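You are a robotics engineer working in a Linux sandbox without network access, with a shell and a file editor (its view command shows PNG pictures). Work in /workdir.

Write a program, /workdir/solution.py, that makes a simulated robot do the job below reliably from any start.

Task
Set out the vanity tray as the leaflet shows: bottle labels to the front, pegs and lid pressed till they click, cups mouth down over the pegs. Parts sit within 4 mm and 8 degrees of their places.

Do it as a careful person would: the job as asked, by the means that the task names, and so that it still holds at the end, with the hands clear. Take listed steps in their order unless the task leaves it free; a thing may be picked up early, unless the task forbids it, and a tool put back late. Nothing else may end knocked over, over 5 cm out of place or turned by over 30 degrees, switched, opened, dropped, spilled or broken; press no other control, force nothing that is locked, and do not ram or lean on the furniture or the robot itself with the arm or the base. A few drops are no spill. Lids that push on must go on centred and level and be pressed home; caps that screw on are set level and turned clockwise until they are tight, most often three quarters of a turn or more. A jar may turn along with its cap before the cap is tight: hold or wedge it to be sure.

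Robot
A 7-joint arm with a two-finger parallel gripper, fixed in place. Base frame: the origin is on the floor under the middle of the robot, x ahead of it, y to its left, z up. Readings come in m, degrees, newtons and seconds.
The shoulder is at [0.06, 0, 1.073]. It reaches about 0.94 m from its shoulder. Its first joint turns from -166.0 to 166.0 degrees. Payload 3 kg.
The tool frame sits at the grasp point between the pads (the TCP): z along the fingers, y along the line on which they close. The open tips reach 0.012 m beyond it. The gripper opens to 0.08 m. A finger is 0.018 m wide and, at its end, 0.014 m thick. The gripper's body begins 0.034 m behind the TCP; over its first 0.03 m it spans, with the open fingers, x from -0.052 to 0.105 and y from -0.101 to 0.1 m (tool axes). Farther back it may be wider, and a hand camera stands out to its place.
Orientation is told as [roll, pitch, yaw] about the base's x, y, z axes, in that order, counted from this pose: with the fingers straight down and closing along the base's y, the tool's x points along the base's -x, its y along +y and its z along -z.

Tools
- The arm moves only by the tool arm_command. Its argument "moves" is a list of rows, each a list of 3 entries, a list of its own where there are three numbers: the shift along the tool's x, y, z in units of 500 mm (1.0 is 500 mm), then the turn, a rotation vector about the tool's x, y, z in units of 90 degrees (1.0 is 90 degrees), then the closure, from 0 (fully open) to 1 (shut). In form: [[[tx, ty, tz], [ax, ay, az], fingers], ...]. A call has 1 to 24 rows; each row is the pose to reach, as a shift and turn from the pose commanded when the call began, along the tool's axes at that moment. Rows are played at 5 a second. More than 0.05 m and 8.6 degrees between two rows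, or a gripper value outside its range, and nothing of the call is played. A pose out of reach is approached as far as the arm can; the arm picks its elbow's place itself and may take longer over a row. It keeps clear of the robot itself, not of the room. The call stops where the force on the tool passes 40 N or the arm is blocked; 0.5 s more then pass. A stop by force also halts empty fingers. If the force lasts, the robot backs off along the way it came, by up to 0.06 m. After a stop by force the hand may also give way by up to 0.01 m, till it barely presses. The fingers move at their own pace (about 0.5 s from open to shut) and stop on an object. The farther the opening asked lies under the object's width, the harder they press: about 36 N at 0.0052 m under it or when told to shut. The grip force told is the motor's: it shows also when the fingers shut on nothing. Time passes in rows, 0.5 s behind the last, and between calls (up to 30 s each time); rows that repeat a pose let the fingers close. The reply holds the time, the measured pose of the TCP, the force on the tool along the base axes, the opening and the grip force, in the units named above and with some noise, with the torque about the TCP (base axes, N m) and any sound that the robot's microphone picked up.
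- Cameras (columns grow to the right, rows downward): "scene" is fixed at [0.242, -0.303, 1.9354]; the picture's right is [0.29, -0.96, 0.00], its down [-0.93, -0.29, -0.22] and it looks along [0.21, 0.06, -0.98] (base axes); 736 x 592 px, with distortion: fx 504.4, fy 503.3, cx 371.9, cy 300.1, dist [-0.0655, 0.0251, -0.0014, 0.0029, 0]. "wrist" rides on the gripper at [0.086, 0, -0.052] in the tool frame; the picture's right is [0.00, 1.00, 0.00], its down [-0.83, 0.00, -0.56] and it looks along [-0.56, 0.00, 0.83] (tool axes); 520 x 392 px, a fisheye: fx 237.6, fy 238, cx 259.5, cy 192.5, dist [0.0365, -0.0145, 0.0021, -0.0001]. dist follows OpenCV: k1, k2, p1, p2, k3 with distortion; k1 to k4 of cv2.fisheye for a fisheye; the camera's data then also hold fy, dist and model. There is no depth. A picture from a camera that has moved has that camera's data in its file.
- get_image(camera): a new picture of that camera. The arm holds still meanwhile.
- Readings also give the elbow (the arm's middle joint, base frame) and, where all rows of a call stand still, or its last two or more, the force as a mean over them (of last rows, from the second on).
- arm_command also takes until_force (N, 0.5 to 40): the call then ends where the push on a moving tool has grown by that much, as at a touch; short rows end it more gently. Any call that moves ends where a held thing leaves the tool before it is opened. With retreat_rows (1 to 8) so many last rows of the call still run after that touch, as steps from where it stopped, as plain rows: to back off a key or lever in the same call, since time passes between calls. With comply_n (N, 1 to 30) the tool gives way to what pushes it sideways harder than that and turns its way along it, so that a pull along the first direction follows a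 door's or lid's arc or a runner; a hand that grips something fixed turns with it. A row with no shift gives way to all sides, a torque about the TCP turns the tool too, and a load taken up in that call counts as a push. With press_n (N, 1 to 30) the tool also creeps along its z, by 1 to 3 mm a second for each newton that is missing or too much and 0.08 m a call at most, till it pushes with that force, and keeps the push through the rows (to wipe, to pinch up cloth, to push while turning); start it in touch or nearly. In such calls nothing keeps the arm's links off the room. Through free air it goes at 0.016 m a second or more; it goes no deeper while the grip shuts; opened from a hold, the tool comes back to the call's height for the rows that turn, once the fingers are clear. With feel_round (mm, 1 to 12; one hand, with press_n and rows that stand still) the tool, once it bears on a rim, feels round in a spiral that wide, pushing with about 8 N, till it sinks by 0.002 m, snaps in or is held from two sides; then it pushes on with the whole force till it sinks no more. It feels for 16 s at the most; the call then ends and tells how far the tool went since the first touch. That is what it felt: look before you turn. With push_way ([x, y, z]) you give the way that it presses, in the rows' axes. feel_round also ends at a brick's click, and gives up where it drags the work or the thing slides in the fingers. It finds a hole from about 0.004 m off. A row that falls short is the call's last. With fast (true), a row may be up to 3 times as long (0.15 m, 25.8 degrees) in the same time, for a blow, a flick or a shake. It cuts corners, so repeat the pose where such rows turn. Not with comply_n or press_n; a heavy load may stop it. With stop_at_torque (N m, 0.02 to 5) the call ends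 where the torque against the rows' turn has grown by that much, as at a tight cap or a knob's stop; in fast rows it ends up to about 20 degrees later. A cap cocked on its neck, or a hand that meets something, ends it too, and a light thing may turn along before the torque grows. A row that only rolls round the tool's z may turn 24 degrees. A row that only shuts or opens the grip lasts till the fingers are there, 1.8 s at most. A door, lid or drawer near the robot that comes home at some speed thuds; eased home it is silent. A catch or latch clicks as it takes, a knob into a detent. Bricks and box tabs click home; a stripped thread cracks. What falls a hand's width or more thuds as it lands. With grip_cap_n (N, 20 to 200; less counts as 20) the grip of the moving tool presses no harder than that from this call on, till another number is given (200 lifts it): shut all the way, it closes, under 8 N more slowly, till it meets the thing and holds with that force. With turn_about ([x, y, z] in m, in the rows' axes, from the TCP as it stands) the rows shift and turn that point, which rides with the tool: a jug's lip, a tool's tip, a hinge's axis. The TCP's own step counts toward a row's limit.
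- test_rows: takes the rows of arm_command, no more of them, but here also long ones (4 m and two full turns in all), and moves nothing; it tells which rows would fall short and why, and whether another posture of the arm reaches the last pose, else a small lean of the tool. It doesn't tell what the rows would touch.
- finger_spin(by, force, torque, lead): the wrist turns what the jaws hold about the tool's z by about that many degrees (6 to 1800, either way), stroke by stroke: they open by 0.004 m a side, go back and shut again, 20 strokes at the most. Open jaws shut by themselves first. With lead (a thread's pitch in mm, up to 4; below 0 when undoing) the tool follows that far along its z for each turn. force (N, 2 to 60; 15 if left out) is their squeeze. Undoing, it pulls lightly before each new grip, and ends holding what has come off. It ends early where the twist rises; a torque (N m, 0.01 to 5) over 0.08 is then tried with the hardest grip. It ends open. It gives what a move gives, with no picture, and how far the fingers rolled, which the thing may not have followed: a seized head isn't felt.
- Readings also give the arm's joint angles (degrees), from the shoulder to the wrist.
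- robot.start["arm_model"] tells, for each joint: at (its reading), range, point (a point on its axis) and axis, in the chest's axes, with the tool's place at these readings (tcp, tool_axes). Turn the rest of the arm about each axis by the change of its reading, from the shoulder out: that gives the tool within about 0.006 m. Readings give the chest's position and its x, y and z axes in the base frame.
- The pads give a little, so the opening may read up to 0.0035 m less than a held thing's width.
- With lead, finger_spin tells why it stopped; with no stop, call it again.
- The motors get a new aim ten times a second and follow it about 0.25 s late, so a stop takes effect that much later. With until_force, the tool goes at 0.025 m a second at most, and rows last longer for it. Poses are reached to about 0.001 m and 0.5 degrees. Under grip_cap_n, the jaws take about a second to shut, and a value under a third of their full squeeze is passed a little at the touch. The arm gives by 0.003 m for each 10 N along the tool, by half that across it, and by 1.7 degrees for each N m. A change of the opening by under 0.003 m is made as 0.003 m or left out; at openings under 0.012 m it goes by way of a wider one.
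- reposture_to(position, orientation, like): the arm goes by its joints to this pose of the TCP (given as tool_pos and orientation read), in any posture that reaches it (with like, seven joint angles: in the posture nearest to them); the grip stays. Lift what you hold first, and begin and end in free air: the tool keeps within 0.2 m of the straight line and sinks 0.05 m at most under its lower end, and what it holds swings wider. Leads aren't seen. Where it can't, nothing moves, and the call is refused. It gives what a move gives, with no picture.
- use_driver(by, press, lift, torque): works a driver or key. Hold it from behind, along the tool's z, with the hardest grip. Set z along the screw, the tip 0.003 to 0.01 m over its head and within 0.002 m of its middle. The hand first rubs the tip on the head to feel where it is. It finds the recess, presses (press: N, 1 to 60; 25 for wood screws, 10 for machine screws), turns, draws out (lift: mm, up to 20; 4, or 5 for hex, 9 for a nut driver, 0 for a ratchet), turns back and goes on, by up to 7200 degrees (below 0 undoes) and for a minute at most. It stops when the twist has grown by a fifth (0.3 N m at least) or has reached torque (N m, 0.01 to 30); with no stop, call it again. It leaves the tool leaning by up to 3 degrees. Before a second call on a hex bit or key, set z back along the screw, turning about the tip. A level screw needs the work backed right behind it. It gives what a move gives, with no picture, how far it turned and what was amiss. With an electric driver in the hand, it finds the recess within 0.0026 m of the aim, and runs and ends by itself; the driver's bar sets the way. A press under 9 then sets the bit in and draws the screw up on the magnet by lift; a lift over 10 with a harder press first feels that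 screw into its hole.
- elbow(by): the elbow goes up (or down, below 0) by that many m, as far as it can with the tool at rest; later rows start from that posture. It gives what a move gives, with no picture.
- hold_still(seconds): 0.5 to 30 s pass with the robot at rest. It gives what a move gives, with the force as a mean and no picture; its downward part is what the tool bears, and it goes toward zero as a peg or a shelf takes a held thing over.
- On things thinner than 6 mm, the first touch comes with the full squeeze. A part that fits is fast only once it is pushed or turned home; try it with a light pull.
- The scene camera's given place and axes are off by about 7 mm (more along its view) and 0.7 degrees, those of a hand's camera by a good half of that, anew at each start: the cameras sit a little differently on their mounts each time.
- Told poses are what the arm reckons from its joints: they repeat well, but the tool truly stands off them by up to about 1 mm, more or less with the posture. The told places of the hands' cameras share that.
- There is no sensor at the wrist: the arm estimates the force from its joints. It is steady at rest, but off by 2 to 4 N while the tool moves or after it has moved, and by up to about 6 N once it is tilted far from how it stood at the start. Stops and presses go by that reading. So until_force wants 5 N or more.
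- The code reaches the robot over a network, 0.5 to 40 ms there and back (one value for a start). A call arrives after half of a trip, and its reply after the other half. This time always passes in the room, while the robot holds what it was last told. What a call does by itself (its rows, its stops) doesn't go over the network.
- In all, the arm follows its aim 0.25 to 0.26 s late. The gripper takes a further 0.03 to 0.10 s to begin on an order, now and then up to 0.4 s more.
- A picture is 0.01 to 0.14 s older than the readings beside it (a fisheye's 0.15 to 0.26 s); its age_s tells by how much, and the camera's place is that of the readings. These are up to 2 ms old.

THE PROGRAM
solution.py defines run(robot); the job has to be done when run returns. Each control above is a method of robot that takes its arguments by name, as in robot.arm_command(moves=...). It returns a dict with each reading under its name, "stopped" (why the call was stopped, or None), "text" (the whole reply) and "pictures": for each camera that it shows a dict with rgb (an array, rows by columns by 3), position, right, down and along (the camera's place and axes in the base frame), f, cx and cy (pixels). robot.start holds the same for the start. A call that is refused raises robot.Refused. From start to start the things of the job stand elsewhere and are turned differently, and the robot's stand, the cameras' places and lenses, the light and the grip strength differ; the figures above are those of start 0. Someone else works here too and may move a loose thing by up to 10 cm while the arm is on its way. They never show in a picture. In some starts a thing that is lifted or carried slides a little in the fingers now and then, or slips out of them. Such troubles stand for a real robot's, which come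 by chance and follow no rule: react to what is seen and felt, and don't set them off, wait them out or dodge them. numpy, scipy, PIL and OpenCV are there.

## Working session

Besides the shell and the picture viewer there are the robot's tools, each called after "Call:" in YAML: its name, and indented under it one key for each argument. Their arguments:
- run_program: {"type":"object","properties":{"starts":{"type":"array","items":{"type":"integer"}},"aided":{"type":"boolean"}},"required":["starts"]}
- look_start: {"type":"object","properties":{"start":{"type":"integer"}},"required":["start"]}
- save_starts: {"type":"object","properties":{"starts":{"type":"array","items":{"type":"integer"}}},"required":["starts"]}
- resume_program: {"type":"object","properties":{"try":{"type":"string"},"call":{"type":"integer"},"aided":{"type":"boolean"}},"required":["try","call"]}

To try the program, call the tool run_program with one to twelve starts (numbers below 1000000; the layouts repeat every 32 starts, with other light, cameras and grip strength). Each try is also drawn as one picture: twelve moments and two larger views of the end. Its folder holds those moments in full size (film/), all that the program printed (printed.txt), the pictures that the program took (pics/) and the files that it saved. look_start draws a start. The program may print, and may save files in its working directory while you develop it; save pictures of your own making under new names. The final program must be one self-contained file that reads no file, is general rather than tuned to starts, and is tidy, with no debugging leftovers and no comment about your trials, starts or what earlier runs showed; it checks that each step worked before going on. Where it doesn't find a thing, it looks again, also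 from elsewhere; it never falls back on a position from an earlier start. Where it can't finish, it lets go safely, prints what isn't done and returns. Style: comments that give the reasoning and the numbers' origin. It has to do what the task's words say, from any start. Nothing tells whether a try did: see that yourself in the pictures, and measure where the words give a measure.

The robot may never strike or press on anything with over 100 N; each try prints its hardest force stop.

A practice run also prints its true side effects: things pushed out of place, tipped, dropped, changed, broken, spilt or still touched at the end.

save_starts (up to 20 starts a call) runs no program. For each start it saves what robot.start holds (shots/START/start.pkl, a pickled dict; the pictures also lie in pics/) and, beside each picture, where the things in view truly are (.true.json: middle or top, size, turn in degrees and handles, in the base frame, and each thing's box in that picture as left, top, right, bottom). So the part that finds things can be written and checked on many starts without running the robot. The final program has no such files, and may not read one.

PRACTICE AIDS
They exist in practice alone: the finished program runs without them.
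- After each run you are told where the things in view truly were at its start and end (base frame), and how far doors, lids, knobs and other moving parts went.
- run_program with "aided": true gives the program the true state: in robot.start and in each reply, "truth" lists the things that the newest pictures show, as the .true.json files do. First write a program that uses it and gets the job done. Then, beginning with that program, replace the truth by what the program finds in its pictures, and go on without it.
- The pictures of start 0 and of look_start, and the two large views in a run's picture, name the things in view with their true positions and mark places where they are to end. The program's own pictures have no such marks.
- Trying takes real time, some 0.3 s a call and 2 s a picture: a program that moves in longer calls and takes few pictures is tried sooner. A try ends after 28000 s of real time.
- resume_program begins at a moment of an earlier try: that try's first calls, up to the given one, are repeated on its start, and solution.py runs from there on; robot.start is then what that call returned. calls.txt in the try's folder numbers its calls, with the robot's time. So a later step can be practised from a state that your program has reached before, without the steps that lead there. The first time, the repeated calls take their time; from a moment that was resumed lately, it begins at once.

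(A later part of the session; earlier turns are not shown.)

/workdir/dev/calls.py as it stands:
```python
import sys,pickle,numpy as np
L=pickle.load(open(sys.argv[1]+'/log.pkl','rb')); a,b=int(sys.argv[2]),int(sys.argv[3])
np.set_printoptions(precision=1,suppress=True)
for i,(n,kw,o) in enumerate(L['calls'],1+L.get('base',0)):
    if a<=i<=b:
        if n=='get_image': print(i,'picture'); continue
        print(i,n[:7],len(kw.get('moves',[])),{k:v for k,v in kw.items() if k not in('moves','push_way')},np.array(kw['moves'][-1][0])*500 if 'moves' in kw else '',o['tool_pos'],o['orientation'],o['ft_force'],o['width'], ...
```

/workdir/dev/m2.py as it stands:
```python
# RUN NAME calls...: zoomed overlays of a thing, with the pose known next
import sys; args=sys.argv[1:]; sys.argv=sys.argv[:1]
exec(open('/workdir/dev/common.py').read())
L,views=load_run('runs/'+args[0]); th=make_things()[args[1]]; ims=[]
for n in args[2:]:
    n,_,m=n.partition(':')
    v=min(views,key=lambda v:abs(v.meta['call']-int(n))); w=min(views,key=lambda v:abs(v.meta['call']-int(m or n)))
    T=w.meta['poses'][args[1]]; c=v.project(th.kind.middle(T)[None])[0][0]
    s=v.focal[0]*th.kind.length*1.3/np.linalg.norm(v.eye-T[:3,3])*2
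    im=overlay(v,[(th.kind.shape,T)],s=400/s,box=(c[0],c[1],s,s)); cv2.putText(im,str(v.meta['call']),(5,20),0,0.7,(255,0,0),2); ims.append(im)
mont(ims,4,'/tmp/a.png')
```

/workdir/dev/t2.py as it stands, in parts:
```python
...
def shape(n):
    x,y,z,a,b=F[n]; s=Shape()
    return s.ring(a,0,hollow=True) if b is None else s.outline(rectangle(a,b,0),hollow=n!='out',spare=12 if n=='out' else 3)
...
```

View /tmp/a.png

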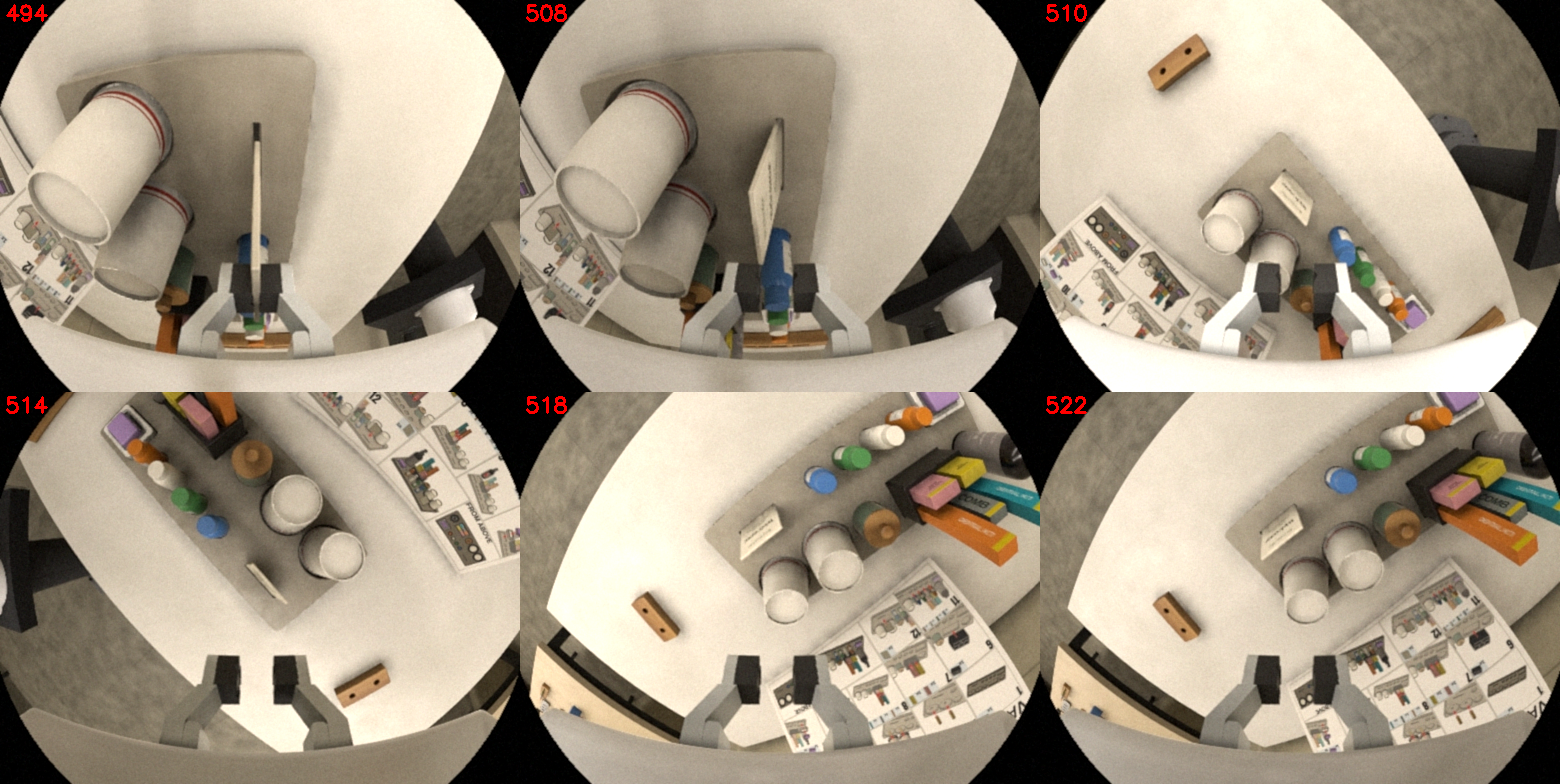

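```bash
cd /workdir; grep -A30 "^sign" runs/034_start73/notes.txt | cut -c1-140; echo; grep -A6 "^conditioner" runs/034_start73/notes.txt | head -50 | cut -c1-140; echo;  grep -A22 "^sign" runs/034_start80/notes.txt | head -36 | cut -c1-140; echo; grep -A14 "^soap" runs/034_start83/notes.txt | cut -c1-160;  grep -A12 "^sign" runs/034_start64/notes.txt | cut -c1-140
```

```text
sign seat cost 0.0 w 3 [45. -0.] call 586
  latest 0.72
  holder 0.80 [ 0.6  0.5 -0.2]
  hover 0.72 [ 0.4  0.7 -0.2] -0.2
  closed w2.3 f44.4 s0.71 r0.67 [-1.  -0.2 -0.5]
  felt -0.6 604
  host tray [-0.5 -0.6 -0.1]
  lowered [0. 0.] [ 0.1 -0.2  9.4] of 10.0 [0.3, -0.3, 3.0] 608
  felt -0.4 616
  host tray [ 0.2 -0.  -0.1]
  lowered [0. 0.] [ 0.4 -0.4  8.7] of 10.0 [-1.0, -1.9, 2.6] 620
  lowered [-1.  1.] [-0.1  0.6  9.6] of 10.0 [0.6, -1.6, 3.0] 624
  lowered [ 1. -1.] [ 0.7  0.2 -0.4] of 10.0 [-1.1, -1.0, 2.7] 628
  after 0.62 rival 0.21 [ 2.2 -0.5 -0.6] 2.9
sign seat cost 0.0 w 3 [-45.  -0.] call 633
  latest 0.62
  holder 0.73 [-0.5  0.2  0.2]
  hover 0.54 [-0.9 -0.   0.3] -0.2
  closed w2.3 f44.2 s0.73 r0.71 [-0.2  0.1 -0.4]
  felt -0.0 649
  host tray [ 0.  -0.1 -0.1]
  lowered [0. 0.] [ 0.5 -0.2  8.5] of 10.0 [0.2, -0.6, 2.1] 653
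  felt 0.1 661
  host tray [ 0.2 -0.1 -0.1]
  lowered [0. 0.] [ 0.3 -0.4  0.1] of 10.0 [0.9, -0.3, 3.1] 666
  after 0.67 rival 0.25 [ 1.   0.3 -0. ] 2.7
conditioner seat cost 2.5 w 20 [-92.  -0.] call 676
  latest 0.81
  hover 0.74 [-0.9 -1.3 -0.2] 0.0
  closed w20.0 f44.5 s0.80 r0.80 [-0.2 -0.3 -0.1]
  gauge 0.99 [ 1.2 -0.  -0.4] slid 0.99 [ 1.4 -0.  -0.6] 692
  label 2
  host tray [0.4 0.8 0.1]
  lowered [0. 0.] [ 0.3  0.2 -0.5] of 10.0 [-1.6, -0.6, 5.5] 694
  after 0.70 rival 0.00 [-0.6 -0.5  0.1] 0.0
  label after 0.0
TIMES 1075 cpu 103 {'arm_command': (459, 636), 'get_image': (209, 176), 'reposture_to': (29, 24), 'hold_still': (4, 3)}

conditioner seat cost 3.3 w 20 [ 45. -16.] call 407
  latest 0.64
  hover 0.64 [0.  0.4 0. ] 0.0
conditioner seat cost 3.6 w 20 [ -1. -16.] call 411
  latest 0.42
  hover 0.48 [-0.1  0.   0. ] 0.0
conditioner seat cost 4.1 w 20 [105. -16.] call 415
  latest 0.48
  hover 0.54 [-0.4  0.8  0.1] 0.0
conditioner seat cost 4.9 w 20 [-61.  -0.] call 419
  latest 0.84
  hover 0.81 [ 0.2 -1.5 -0.1] 0.0
conditioner seat cost 3.5 w 20 [  3. -16.] call 425
  latest 0.52
  hover 0.60 [0.6 0.6 0.1] 0.0
conditioner seat cost 3.5 w 20 [ 81. -16.] call 429
  latest 0.66
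  hover 0.63 [-0.4  0.3 -0.1] 0.0
conditioner seat cost 3.5 w 20 [  3. -16.] call 433
  latest 0.51
  hover 0.52 [-0.  -0.2  0.1] 0.0
conditioner seat cost 3.9 w 20 [167.  16.] call 437
  latest 0.65
  hover 0.66 [-0.4  0.1  0.4] 0.0
conditioner seat cost 3.5 w 20 [  3. -16.] call 444
  latest 0.54
  hover 0.55 [ 0.  -0.2  0.1] 0.0
conditioner seat cost 3.3 w 20 [ 59. -16.] call 450
  latest 0.73
  hover 0.66 [0.4 0.  0.1] 0.0
conditioner seat cost 4.1 w 20 [-105.   24.] call 454
  latest 0.69
  hover 0.69 [-0.5 -1.  -0.1] 0.0
conditioner seat cost 3.6 w 20 [  1. -16.] call 458
  latest 0.51
  hover 0.50 [0.2 0.9 0.1] 0.0
conditioner seat cost 3.5 w 20 [ 79. -16.] call 464
  latest 0.64
  hover 0.65 [ 0.3  0.1 -0.1] 0.0
conditioner seat cost 3.5 w 20 [  1. -16.] call 468
  latest 0.45
  hover 0.54 [-0.  -0.   0.1] 0.0
  closed w19.8 f43.5 s0.79 r0.82 [ 0.1 -0.7  0.1]
   STOPPED stopped in row 9: the held thing left the tool; the commanded pose is  call 477
TROUBLE the conditioner slipped out of the fingers 477
   relocate conditioner there 0.09
--
conditioner ASIDE cost 9.9 w 28.00074517461757 [45. 20.] call 511
  latest 0.37
  hover 0.53 [0.7 0.6 0. ] 0.8

sign seat cost 0.0 w 3 [45.  0.] call 506
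  latest 0.01
  holder 0.87 [ 0.7  0.8 -0.7]
  hover 0.02 [ 1.   0.6 -0.6] 0.1
   relocate rack there 0.94
   search rack 0.00 1 0.94
   relocate rack 0.94 [ 0.1 -0.5  0.5] 0
   relocate sign there 0.26
   relocate sign 0.26 [ 0.9 -0.4  0. ] 2
   relocate sign there 0.33
   relocate sign 0.33 [ 0.1 -0.7 -0. ] 2
   TRUTH sign [0.193, 0.49, 0.785] tilt 0 yaw 45.0 [0.745, 0.825] err [ 1.1 -2.4 -0.8] lean 2
sign seat cost 0.0 w 3 [45.  0.] call 527
  latest 0.00
  holder 0.78 [-0.   0.5 -0.3]
  hover 0.01 [-0.6  1.8 -0.2] -0.0
   relocate rack there 0.94
   search rack 0.00 1 0.93
   relocate rack 0.94 [-0.2  0.   0.3] 0
   relocate sign there 0.26
   relocate sign 0.26 [ 1.2 -1.  -0. ] 2
   relocate sign there 0.30
   relocate sign 0.30 [ 0.3  0.  -0. ] 2
   TRUTH sign [0.193, 0.49, 0.785] tilt 0 yaw 45.0 [0.745, 0.825] err [ 1.2 -1.8 -0.8] lean 2
sign seat cost 0.0 w 3 [45.  0.] call 547
  latest 0.00
  holder 0.78 [ 0.4  0.1 -0.8]
  hover 0.01 [ 0.7 -0.2 -0.7] 0.1
   relocate rack there 0.86
   search rack 0.00 1 0.87
   relocate rack 0.87 [-0.3 -0.6  1. ] 0
   relocate sign there 0.26
   relocate sign 0.26 [ 0.9 -0.   0. ] 2
   relocate sign there 0.31
   relocate sign 0.31 [ 0.1 -0.3 -0. ] 2
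   TRUTH sign [0.193, 0.49, 0.785] tilt 0 yaw 45.0 [0.745, 0.825] err [ 1.1 -2.  -0.6] lean 2

soap seat cost 4.5 w 54 [-29.  -0.] call 390
  latest 0.52
  hover 0.54 [ 1.3 -0.6  0.8] 0.6
  closed w53.3 f21.2 s0.40 r0.56 [-2.2  0.   0.5]
  gauge 0.68 [ 0.8 -0.  -0.3] slid 0.72 [ 1.8  0.  -1. ] 404
  host tray [-0.7 -0.2 -0.2]
  host dish [-0.2 -0.4  0.8]
  lowered [0. 0.] [-0.   0.2 -1.1] of 8.0 [1.7, 2.0, 5.1] 406
   STOPPED stopped in row 1: the force on the tool passed its limit at 40 N (the  call 407
  after 0.48 rival 0.38 [-0.3 -0.4 -0. ] 0.4
shampoo seat cost 2.3 w 20 [-26.  -0.] call 409
  latest 0.79
  hover 0.74 [ 0.9 -0.9 -0. ] 0.0
  closed w20.2 f21.4 s0.83 r0.92 [-0.4  0.4 -0. ]
  gauge 0.99 [ 0.2  0.  -0.1] slid 0.99 [0.1 0.  0.1] 422
sign seat cost 1.6 w 3 [-179.   24.] call 445
  latest 0.63
  holder 0.68 [-0.   0.5  0.5]
  hover 0.59 [-0.   0.1  0.8] 0.2
  closed w2.4 f38.2 s0.96 r0.96 [ 0.1 -0.1 -0.3]
  felt 0.8 465
  host tray [-0.7  0.  -0. ]
  lowered [0. 0.] [ 0.1 -0.   0.2] of 10.0 [0.5, -0.2, 5.9] 469
  after 0.00 rival 0.19 [3.9 0.1 0.4] 0.3
  after 0.15 rival 0.27 [ 0.1 -1.1  0.3] 3.0
  after 0.21 rival 0.23 [-0.5  0.2  0.5] 3.3
sign seat cost 0.0 w 3 [-91.  12.] call 480
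  latest 0.17
  holder 0.69 [-0.4 -0.8  0.2]
  hover 0.16 [-0.2 -0.9  0.3] 0.1
   relocate sign there 0.20
   search sign 0.00 0 0.00
   search sign 0.03 1 0.00
   search sign 0.06 2 0.10
   search sign 0.09 18 0.14
   search free 0.13
   relocate sign 0.75 [ 3.3 11.1 -6.2] 0
   TRUTH sign [0.501, -0.394, 0.79] tilt 0 yaw -90.0 [0.75, 0.83] err [-0.6 -0.6 -0.2] lean 0
TIMES 816 cpu 64 {'arm_command': (330, 477), 'get_image': (144, 127), 'reposture_to': (16, 18), 'hold_still': (4, 3)}
```

```bash
cd /workdir; python3 dev/calls.py runs/034_start83 404 409 | cut -c1-220; python3 dev/m2.py 034_start80 sign 508 510 515:529 518:529; cp /tmp/a.png /tmp/b.png;  python3 dev/m2.py 034_start73 conditioner 409 411 413 415 427 429 431 433;  python3 -c "
import cv2,numpy as np
a=cv2.imread('/tmp/a.png');b=cv2.imread('/tmp/b.png'); w=min(a.shape[1],b.shape[1]); cv2.imwrite('/tmp/a.png',np.vstack([b[:,:w],a[:,:w]]))"
```

```text
404 picture
405 arm_com 2 {} [ 1.4  0.5 -0. ] [0.4116, 0.4318, 0.8044] [-0.2, -0.5, 44.6] [1.6, 1.5, 0.3] 0.0533 21.4  
406 arm_com 15 {'until_force': 6} [ 0.3  0.1 22. ] [0.411, 0.4322, 0.7843] [0.0, -0.5, 44.7] [1.7, 2.0, 5.1] 0.0533 20.5  
407 arm_com 2 {} [ 0. -0.  0.] [0.411, 0.4321, 0.7844] [0.0, -0.4, 44.7] [2.2, 0.4, 0.1] 0.0664 0.1 stopped in row 1: the force on the tool passed its limit at  
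408 arm_com 4 {} [ -0.2  -0.  -29.2] [0.4109, 0.4319, 0.8136] [0.0, -0.4, 44.7] [0.7, 0.3, -0.1] 0.0664 0.0  
409 picture
```

View /tmp/a.png

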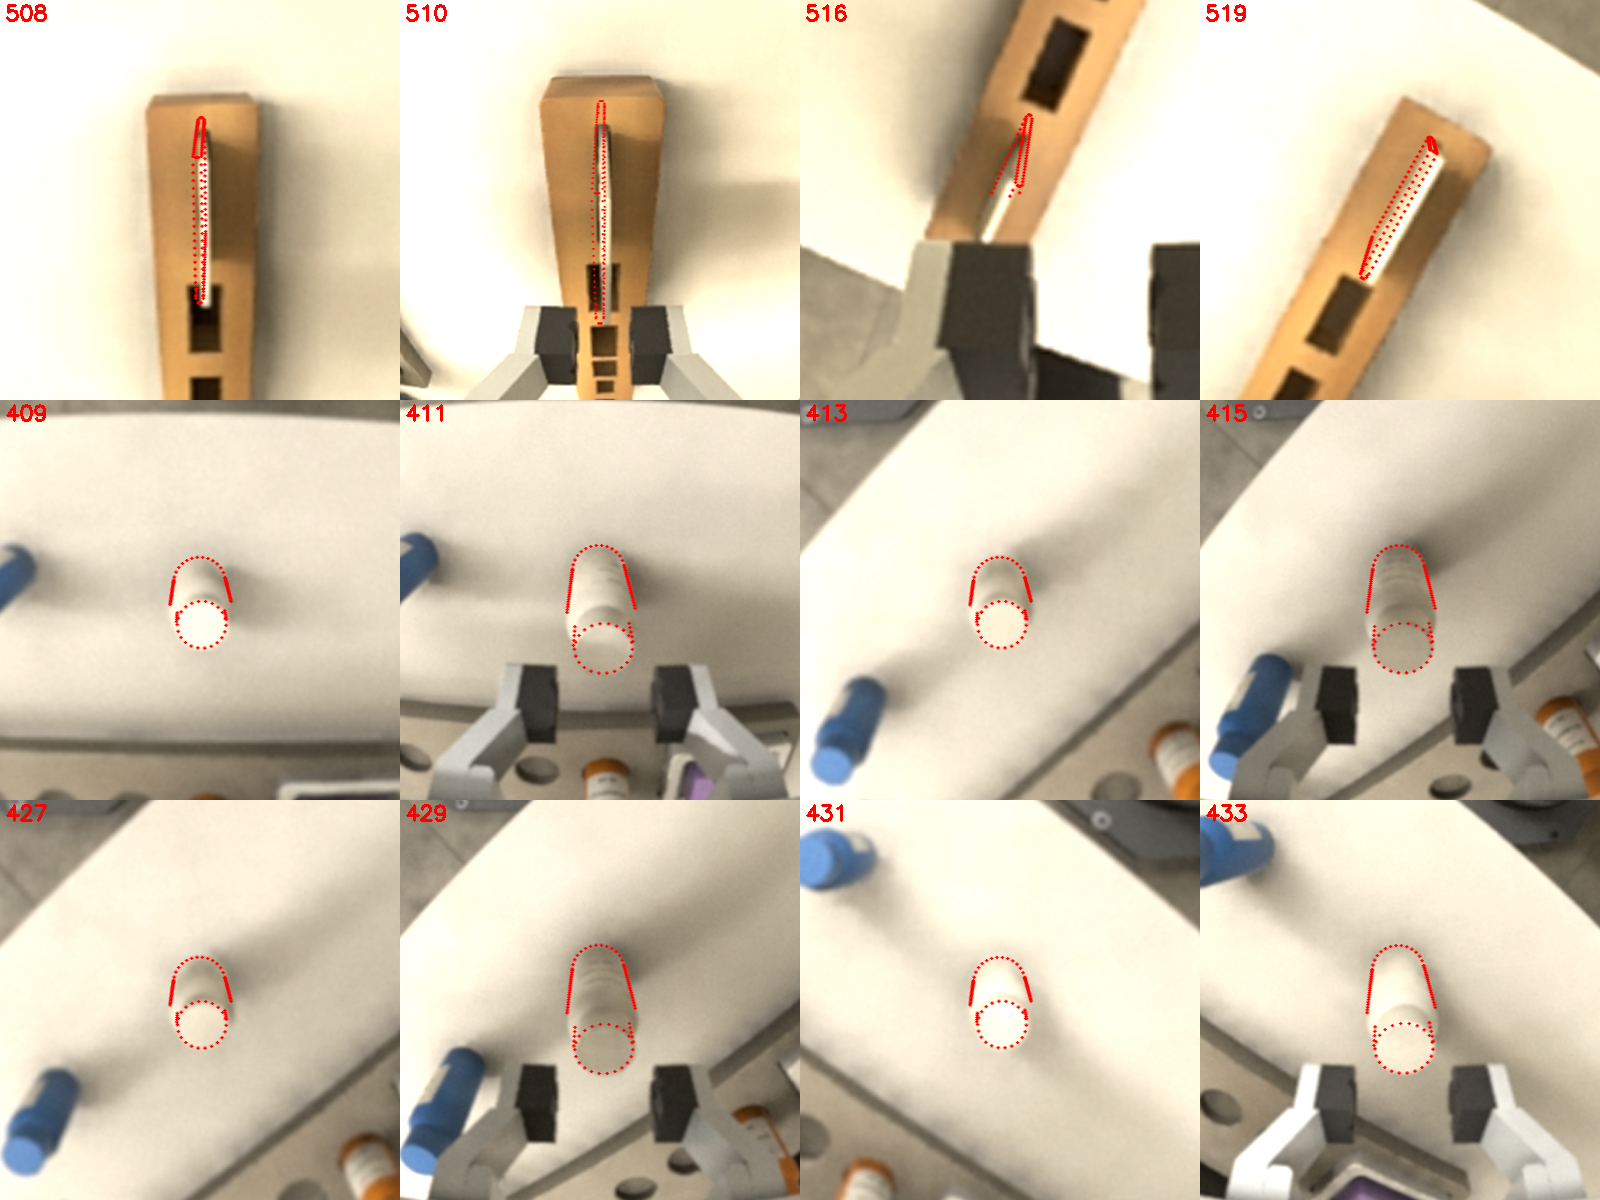

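```bash
cd /workdir && wc -l src/*.py && cat src/a_geom.py src/b_view.py
```

```text
   232 src/a_geom.py
   160 src/b_view.py
   286 src/c_parts.py
   486 src/d_find.py
   239 src/e_arm.py
   427 src/f_plan.py
   598 src/g_job.py
    11 src/z_run.py
  2439 total
"""Sets out the vanity tray as its leaflet shows.

The hand's camera is first calibrated on the tray. Each part is then found by laying a model of its
edges on pictures from several sides. In the leaflet's order, each is taken with the grip that leaves
the hand most room, measured again in the fingers, and lowered into its seat by touch; pegs and lid
are pressed till they click. Every step is checked by a picture or a reading. What has been moved, or
has slipped out of the fingers, is sought anew and picked up however it lies.
"""

from dataclasses import dataclass
from functools import cache, cached_property
from itertools import product

import cv2
import numpy as np
from scipy.ndimage import gaussian_filter1d, grey_closing
from scipy.spatial import ConvexHull, Delaunay
from scipy.spatial.transform import Rotation

MM = 1e-3
DEG = np.pi / 180
UP = np.array([0.0, 0.0, 1.0])


# ----------------------------------------------------------------------------------------------
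# Poses, as 4 x 4 matrices
# ----------------------------------------------------------------------------------------------

def pose(position=(0, 0, 0), axes=None):
    T = np.eye(4)
    T[:3, 3] = position
    if axes is not None:
        T[:3, :3] = axes
    return T


def rotation(vector):
    return cv2.Rodrigues(np.asarray(vector, float))[0]


def upright(x, y, z, yaw=0.0):
    return pose((x, y, z), rotation((0, 0, yaw)))


def inverse(T):
    return np.linalg.inv(T)


def transform(T, points):
    return np.asarray(points) @ T[:3, :3].T + T[:3, 3]


def shifted(T, shift):
    return pose(T[:3, 3] + shift, T[:3, :3])


def stepped(step):
    """The pose that a shift and a rotation vector (six numbers) lead to."""
    return pose(step[:3], rotation(step[3:6]))


def nudged(T, step):
    """T after a small shift and turn in the base's axes, about its own origin."""
    return pose(T[:3, 3] + step[:3], rotation(step[3:6]) @ T[:3, :3])


def between(A, B, share):
    """The pose so far along the straight way from A to B."""
    turn = Rotation.from_matrix(A[:3, :3].T @ B[:3, :3]).as_rotvec()
    return pose(A[:3, 3] + share * (B[:3, 3] - A[:3, 3]), A[:3, :3] @ rotation(share * turn))


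def yaw_of(T):
    return np.arctan2(T[1, 0] - T[0, 1], T[0, 0] + T[1, 1])


def lean_of(T):
    return np.arccos(np.clip(T[2, 2], -1, 1))


def lying(T):
    return lean_of(T) > 45 * DEG


def wrap(angle, period=2 * np.pi):
    return (angle + period / 2) % period - period / 2


def unit(vectors):
    return vectors / (np.linalg.norm(vectors, axis=-1, keepdims=True) + 1e-12)


def gap(A, B):
    """Distance and angle between two poses."""
    turn = Rotation.from_matrix(A[:3, :3].T @ B[:3, :3])
    return np.linalg.norm(A[:3, 3] - B[:3, 3]), turn.magnitude()


# ----------------------------------------------------------------------------------------------
# Shapes: convex solids (what hides and what collides) and edges (what a picture shows)
# ----------------------------------------------------------------------------------------------

def circle(radius, z, x=0.0, y=0.0, sides=32):
    angle = np.arange(sides) * 2 * np.pi / sides
    return np.stack([x + radius * np.cos(angle), y + radius * np.sin(angle), np.full(sides, z)], 1)


def rectangle(length, width, z, x=0.0, y=0.0):
    signs = np.array([[-1, -1, 0], [1, -1, 0], [1, 1, 0], [-1, 1, 0]])
    return signs * [length / 2, width / 2, 0] + [x, y, z]


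class Shape:
    """A thing's form. It is built in millimetres and kept in metres, with z up from its foot."""

    def __init__(self):
        self.solids = []                # (corners, face planes) of each convex piece ...
        self.pockets = []               # ... and of each one that is cut out of them
        self.points = np.zeros((0, 3))  # samples on its fixed edges ...
        self.tangents = np.zeros((0, 3))
        self.hollow = np.zeros(0, bool)  # ... and whether they rim a hollow, which looks darker
        self.cones = []                 # round walls, whose outline depends on the viewpoint

    def solid(self, *rings, cut=False):
        corners = np.vstack(rings) * MM
        planes = np.unique(ConvexHull(corners).equations.round(6), axis=0)
        (self.pockets if cut else self.solids).append((corners, planes))
        return self

    def _edge(self, points, tangents, hollow):
        self.points = np.vstack([self.points, points * MM])
        self.tangents = np.vstack([self.tangents, unit(tangents)])
        self.hollow = np.append(self.hollow, np.full(len(points), hollow))
        return self

    def line(self, a, b, hollow=False, spare=2.5, spacing=3.0):
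        """A straight edge. Its ends are spared, since corners are rounded and blurred."""
        a, b = np.array(a, float), np.array(b, float)
        length = np.linalg.norm(b - a)
        if length <= 2 * spare:
            return self
        along = np.linspace(spare, length - spare, int(np.clip(length / spacing, 2, 30)))
        return self._edge(a + np.outer(along / length, b - a), np.tile(b - a, (len(along), 1)), hollow)

    def outline(self, corners, **style):
        for a, b in zip(corners, np.roll(corners, -1, 0)):
            self.line(a, b, **style)
        return self

    def ring(self, radius, z, x=0.0, y=0.0, hollow=False):
        points = circle(radius, z, x, y, int(np.clip(2.2 * radius, 16, 56)))
        return self._edge(points, np.cross(UP, points - [x, y, z]), hollow)

    def box(self, length, width, height, foot=0.0, spare=2.5):
        low, high = rectangle(length, width, foot), rectangle(length, width, height)
        for a, b in zip(low, high):
            self.line(a, b, spare=spare)
        return self.solid(low, high).outline(low, spare=spare).outline(high, spare=spare)

    def lathe(self, profile, rings=()):
        """A turned body through the given (radius, height) pairs; rings are its visible creases."""
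        for (r0, z0), (r1, z1) in zip(profile, profile[1:]):
            if z1 > z0:
                self.solid(circle(r0, z0, sides=20), circle(r1, z1, sides=20))
                if z1 - z0 >= 6:
                    self.cones.append(np.array([r0, z0, r1, z1]) * MM)
        for radius, z in rings:
            self.ring(radius, z)
        return self

    def edges(self, eye):
        """Edge samples (points, tangents, hollow) as seen from eye, all in the shape's own frame."""
        points, tangents = [self.points], [self.tangents]
        bearing, reach = np.arctan2(eye[1], eye[0]), np.hypot(eye[0], eye[1])
        for r0, z0, r1, z1 in self.cones:
            # Sight lines graze a cone where cos(angle) = its radius at eye level / the eye's reach.
            level = r0 + (r1 - r0) * (eye[2] - z0) / (z1 - z0)
            if abs(level) < 0.95 * reach:
                share = np.linspace(0.08, 0.92, int(np.clip((z1 - z0) / (3 * MM), 3, 24)))[:, None]
                for angle in bearing + np.arccos(level / reach) * np.array([-1, 1]):
                    out = np.array([np.cos(angle), np.sin(angle), 0])
                    a, b = r0 * out + z0 * UP, r1 * out + z1 * UP
                    points.append(a + share * (b - a))
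                    tangents.append(np.tile(unit(b - a), (len(share), 1)))
        points = np.vstack(points)
        return points, np.vstack(tangents), np.pad(self.hollow, (0, len(points) - len(self.hollow)))

    def entry(self, starts, ends, grow):
        """The share of each segment at which it enters the shape, grown by so much (else inf)."""
        starts = np.broadcast_to(starts, ends.shape)
        span = ends - starts
        way = unit(span)

        def crossings(pieces, grow):
            for corners, planes in pieces:
                middle = corners.mean(0)
                size = np.linalg.norm(corners - middle, axis=1).max() + abs(grow)
                to_middle = middle - starts
                passing = (to_middle ** 2).sum(1) - (to_middle * way).sum(1) ** 2
                near = np.flatnonzero(passing < size ** 2)
                if len(near):
                    rate = span[near] @ planes[:, :3].T
                    room = grow - planes[:, 3] - starts[near] @ planes[:, :3].T
                    cut = room / np.where(rate == 0, 1e-12, rate)
                    enter = np.maximum(np.where(rate < 0, cut, 0).max(1), 0)
                    yield near, enter, np.minimum(np.where(rate >= 0, cut, 1).min(1), 1)

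        first = np.full(len(ends), np.inf)
        for near, enter, leave in crossings(self.solids, grow):
            first[near] = np.minimum(first[near], np.where(enter < leave, enter, np.inf))
        for near, enter, leave in crossings(self.pockets, -grow):
            within = (enter <= first[near]) & (first[near] < leave)
            first[near[within]] = np.where(leave < 1, leave, np.inf)[within]
        return first

    def hides(self, eye, points, grow):
        return np.isfinite(self.entry(eye, points, grow))

    def corners(self):
        return np.vstack([corners for corners, _ in self.solids])

    @cache
    def skin(self, spacing):
        """Points all over the surface, about so far apart."""
        points = []
        for corners, _ in self.solids:
            for a, b, c in corners[ConvexHull(corners).simplices]:
                n = int(max(np.linalg.norm([a - b, b - c, c - a], axis=1)) / spacing) + 1
                i, j = np.array([(i, j) for i in range(n + 1) for j in range(n + 1 - i)]).T / n
                points.append(a + np.outer(i, b - a) + np.outer(j, c - a))
        points = np.vstack([self.corners()] + points)
        return points[np.unique(np.round(points / spacing), axis=0, return_index=True)[1]]


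# ----------------------------------------------------------------------------------------------
# Pictures, and fitting shapes to their edges
# ----------------------------------------------------------------------------------------------

class View:
    """One picture of the hand's camera, with the poses that the tool and the camera had."""

    def __init__(self, picture, tool, mount, opening):
        self.rgb = picture["rgb"].astype(np.float32)
        self.smooth = cv2.GaussianBlur(self.rgb, (0, 0), 0.6)
        self.tool, self.camera = tool, tool @ mount
        self.own = [(PALM, tool), (finger_shape(opening), tool)]    # what of the hand is in the way
        self.focal = np.array([picture["f"], picture.get("fy", picture["f"])])
        self.centre = np.array([picture["cx"], picture["cy"]])
        self.lens = picture["dist"]
        # The brightest fifth of any picture of the work is the white counter.
        some = self.smooth[::4, ::4].reshape(-1, 3)
        self.white = np.median(some[some.sum(1) >= np.percentile(some.sum(1), 80)], 0)

    @property
    def eye(self):
        return self.camera[:3, 3]

    def pixels(self, local):
        """Pixels of points given in the camera's frame, and whether they are in the picture."""
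        x, y, z = local[..., 0], local[..., 1], local[..., 2]
        off_axis = np.sqrt(x * x + y * y) + 1e-9
        angle = np.arctan2(off_axis, z)
        k, a2 = self.lens, angle * angle
        scale = angle * (1 + a2 * (k[0] + a2 * (k[1] + a2 * (k[2] + a2 * k[3])))) / off_axis
        u, v = x * scale * self.focal[0] + self.centre[0], y * scale * self.focal[1] + self.centre[1]
        rows, columns = self.rgb.shape[:2]
        # The fisheye's picture is a disc that goes black a little beyond 59 degrees.
        inside = (u > 3) & (v > 3) & (u < columns - 4) & (v < rows - 4) & (angle < 59 * DEG)
        return np.stack([u, v], -1), inside

    def project(self, points):
        return self.pixels(transform(inverse(self.camera), points))

    def sample(self, pixels, image=None, method=cv2.INTER_LINEAR):
        image = self.smooth if image is None else image
        if pixels.size == 0:
            return np.zeros(pixels.shape[:-1] + image.shape[2:], np.float32)
        grid = pixels.reshape(len(pixels), -1, 2).astype(np.float32)
        values = cv2.remap(image, grid, None, method, borderMode=cv2.BORDER_REPLICATE)
        return values.reshape(pixels.shape[:-1] + image.shape[2:])

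    def tint(self, rgb):
        """Redness, blueness and log(brightness), all against the counter: free of cast and light."""
        level = (np.maximum(rgb, 0) + 6) / (self.white + 6)     # 6 damps the grain in the dark
        top = level.max(-1, keepdims=True)
        return np.concatenate([(level[..., ::2] - level[..., 1:2]) / top, np.log(top)], -1)

    def tints_at(self, points):
        return self.tint(self.sample(self.project(points)[0]))

    def clear(self, points, others=()):
        """Which points are in the picture with neither the robot nor the other things before them."""
        seen = self.project(points)[1]
        for shape, T, grow in [(s, T, 2 * MM) for s, T in self.own] + [(s, T, MM) for s, T in others]:
            back, index = inverse(T), np.flatnonzero(seen)
            seen[index] = ~shape.hides(transform(back, self.eye), transform(back, points[index]), grow)
        return seen

    def visible_edges(self, shape, T, others=()):
        """The shape's edge samples that show: own points, pixels, normals in the picture, hollow."""
        eye = transform(inverse(T), self.eye)
        points, tangents, hollow = shape.edges(eye)
        keep = ~shape.hides(eye, points, -0.4 * MM)
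        keep[keep] = self.clear(transform(T, points[keep]), others)
        points, tangents, hollow = points[keep], tangents[keep], hollow[keep]
        pixels = self.project(transform(T, points))[0]
        along = unit(self.project(transform(T, points + 0.5 * MM * tangents))[0] - pixels)
        # Rims run anticlockwise seen from above, so this normal points out of the hollow.
        return points, pixels, along[:, ::-1] * [-1, 1], hollow

    def steps(self, pixels, normals, hollow, reach):
        """Seeks a step in colour within reach of each pixel, along its normal: (offset, strength).

        Strength runs from 0 (no more than grain) to 1 (a clear edge)."""
        across = np.arange(-reach - 1, reach + 1.01, 0.5)
        along = normals[:, ::-1] * [1, -1]
        grid = (pixels[:, None, None] + across[:, None, None] * normals[:, None, None]
                + np.array([-1.5, 0, 1.5])[:, None] * along[:, None, None])
        profile = self.sample(grid, method=cv2.INTER_CUBIC).mean(2)
        slope = profile[:, 2:] - profile[:, :-2]
        size = np.where(hollow[:, None], slope.mean(2), np.sqrt((slope ** 2).mean(2)))
        before, middle, after = size[:, :-2], size[:, 1:-1], size[:, 2:]
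        places = across[2:-2]
        merit = np.sqrt(np.maximum(middle, 0)) * np.exp(-0.5 * (places / reach) ** 2)
        merit *= (middle >= before) & (middle > after)
        best = (np.arange(len(pixels)), merit.argmax(1))
        bend = np.minimum(before[best] - 2 * middle[best] + after[best], -1e-6)
        offset = places[best[1]] + np.clip(0.25 * (before[best] - after[best]) / bend, -0.25, 0.25)
        # The grain makes slopes of up to about 1.5 grey levels a pixel.
        strength = np.clip((middle[best] - 1.5) / 4, 0, 1) * (merit[best] > 0)
        return offset, strength

    def confirms(self, shape, T, others=()):
        """How many of the shape's edge samples lie on edges in the picture."""
        _, pixels, normals, hollow = self.visible_edges(shape, T, others)
        offset, strength = self.steps(pixels, normals, hollow, 2)
        return strength[np.abs(offset) < 1].sum()


@dataclass
class Fit:
    step: np.ndarray      # the numbers that were sought
    support: float        # the share of the visible edges that the pictures confirm
    count: int            # the number of visible edge samples


def fit_edges(shape, placing, sigma, reaches, others=()):
    """Finds the numbers that lay the shape's edges on those in the pictures.

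    placing(numbers) gives a (view, camera pose, shape pose) for each picture; sigma tells how far
    each number may be from zero; reaches are the search widths in pixels, one for each round."""
    sigma = np.array(sigma, float)
    free = np.flatnonzero(sigma > 0)
    step = np.zeros(len(sigma))
    for reach in reaches:
        matches, strengths = [], []
        for view, camera, T in placing(step):
            # Seen from a camera that has moved, the shape is as if it had moved the other way.
            points, pixels, normals, hollow = view.visible_edges(
                shape, view.camera @ inverse(camera) @ T, others)
            offset, strength = view.steps(pixels, normals, hollow, reach)
            matches.append((points, normals, (pixels * normals).sum(1) + offset))
            strengths.append(strength)
        strength = np.concatenate(strengths)

        def misses(numbers):
            return np.concatenate([
                (view.pixels(transform(inverse(camera) @ T, points))[0] * normals).sum(1) - found
                for (view, camera, T), (points, normals, found) in zip(placing(numbers), matches)])

        miss = misses(step)
        probes = np.diag(0.01 * sigma)[free]
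        jacobian = np.stack([(misses(step + probe) - miss) / 0.01 for probe in probes], 1)
        change = np.zeros(len(free))
        for width in np.geomspace(0.6 * reach, max(0.2 * reach, 0.45), 6):
            weight = strength / (1 + ((miss + jacobian @ change) / width) ** 2) ** 2
            # Neighbouring samples err alike, so each counts as if it were 1 pixel uncertain.
            normal = jacobian.T @ (jacobian * weight[:, None]) + np.eye(len(free))
            change = -np.linalg.solve(normal, jacobian.T @ (weight * miss) + step[free] / sigma[free])
        step[free] += change * sigma[free]
    agree = strength * (np.abs(miss + jacobian @ change) < 0.8)
    return Fit(step, agree.sum() / max(len(agree), 1), len(agree))


def fit_pose(shape, T, views, sigma, reaches, others=()):
    """Refines the pose of a shape at rest; sigma is for shifts and turns in the base's axes."""
    def placing(step):
        moved = nudged(T, step)
        return [(view, view.camera, moved) for view in views]

    fit = fit_edges(shape, placing, sigma, reaches, others)
    return nudged(T, fit.step), fit
```

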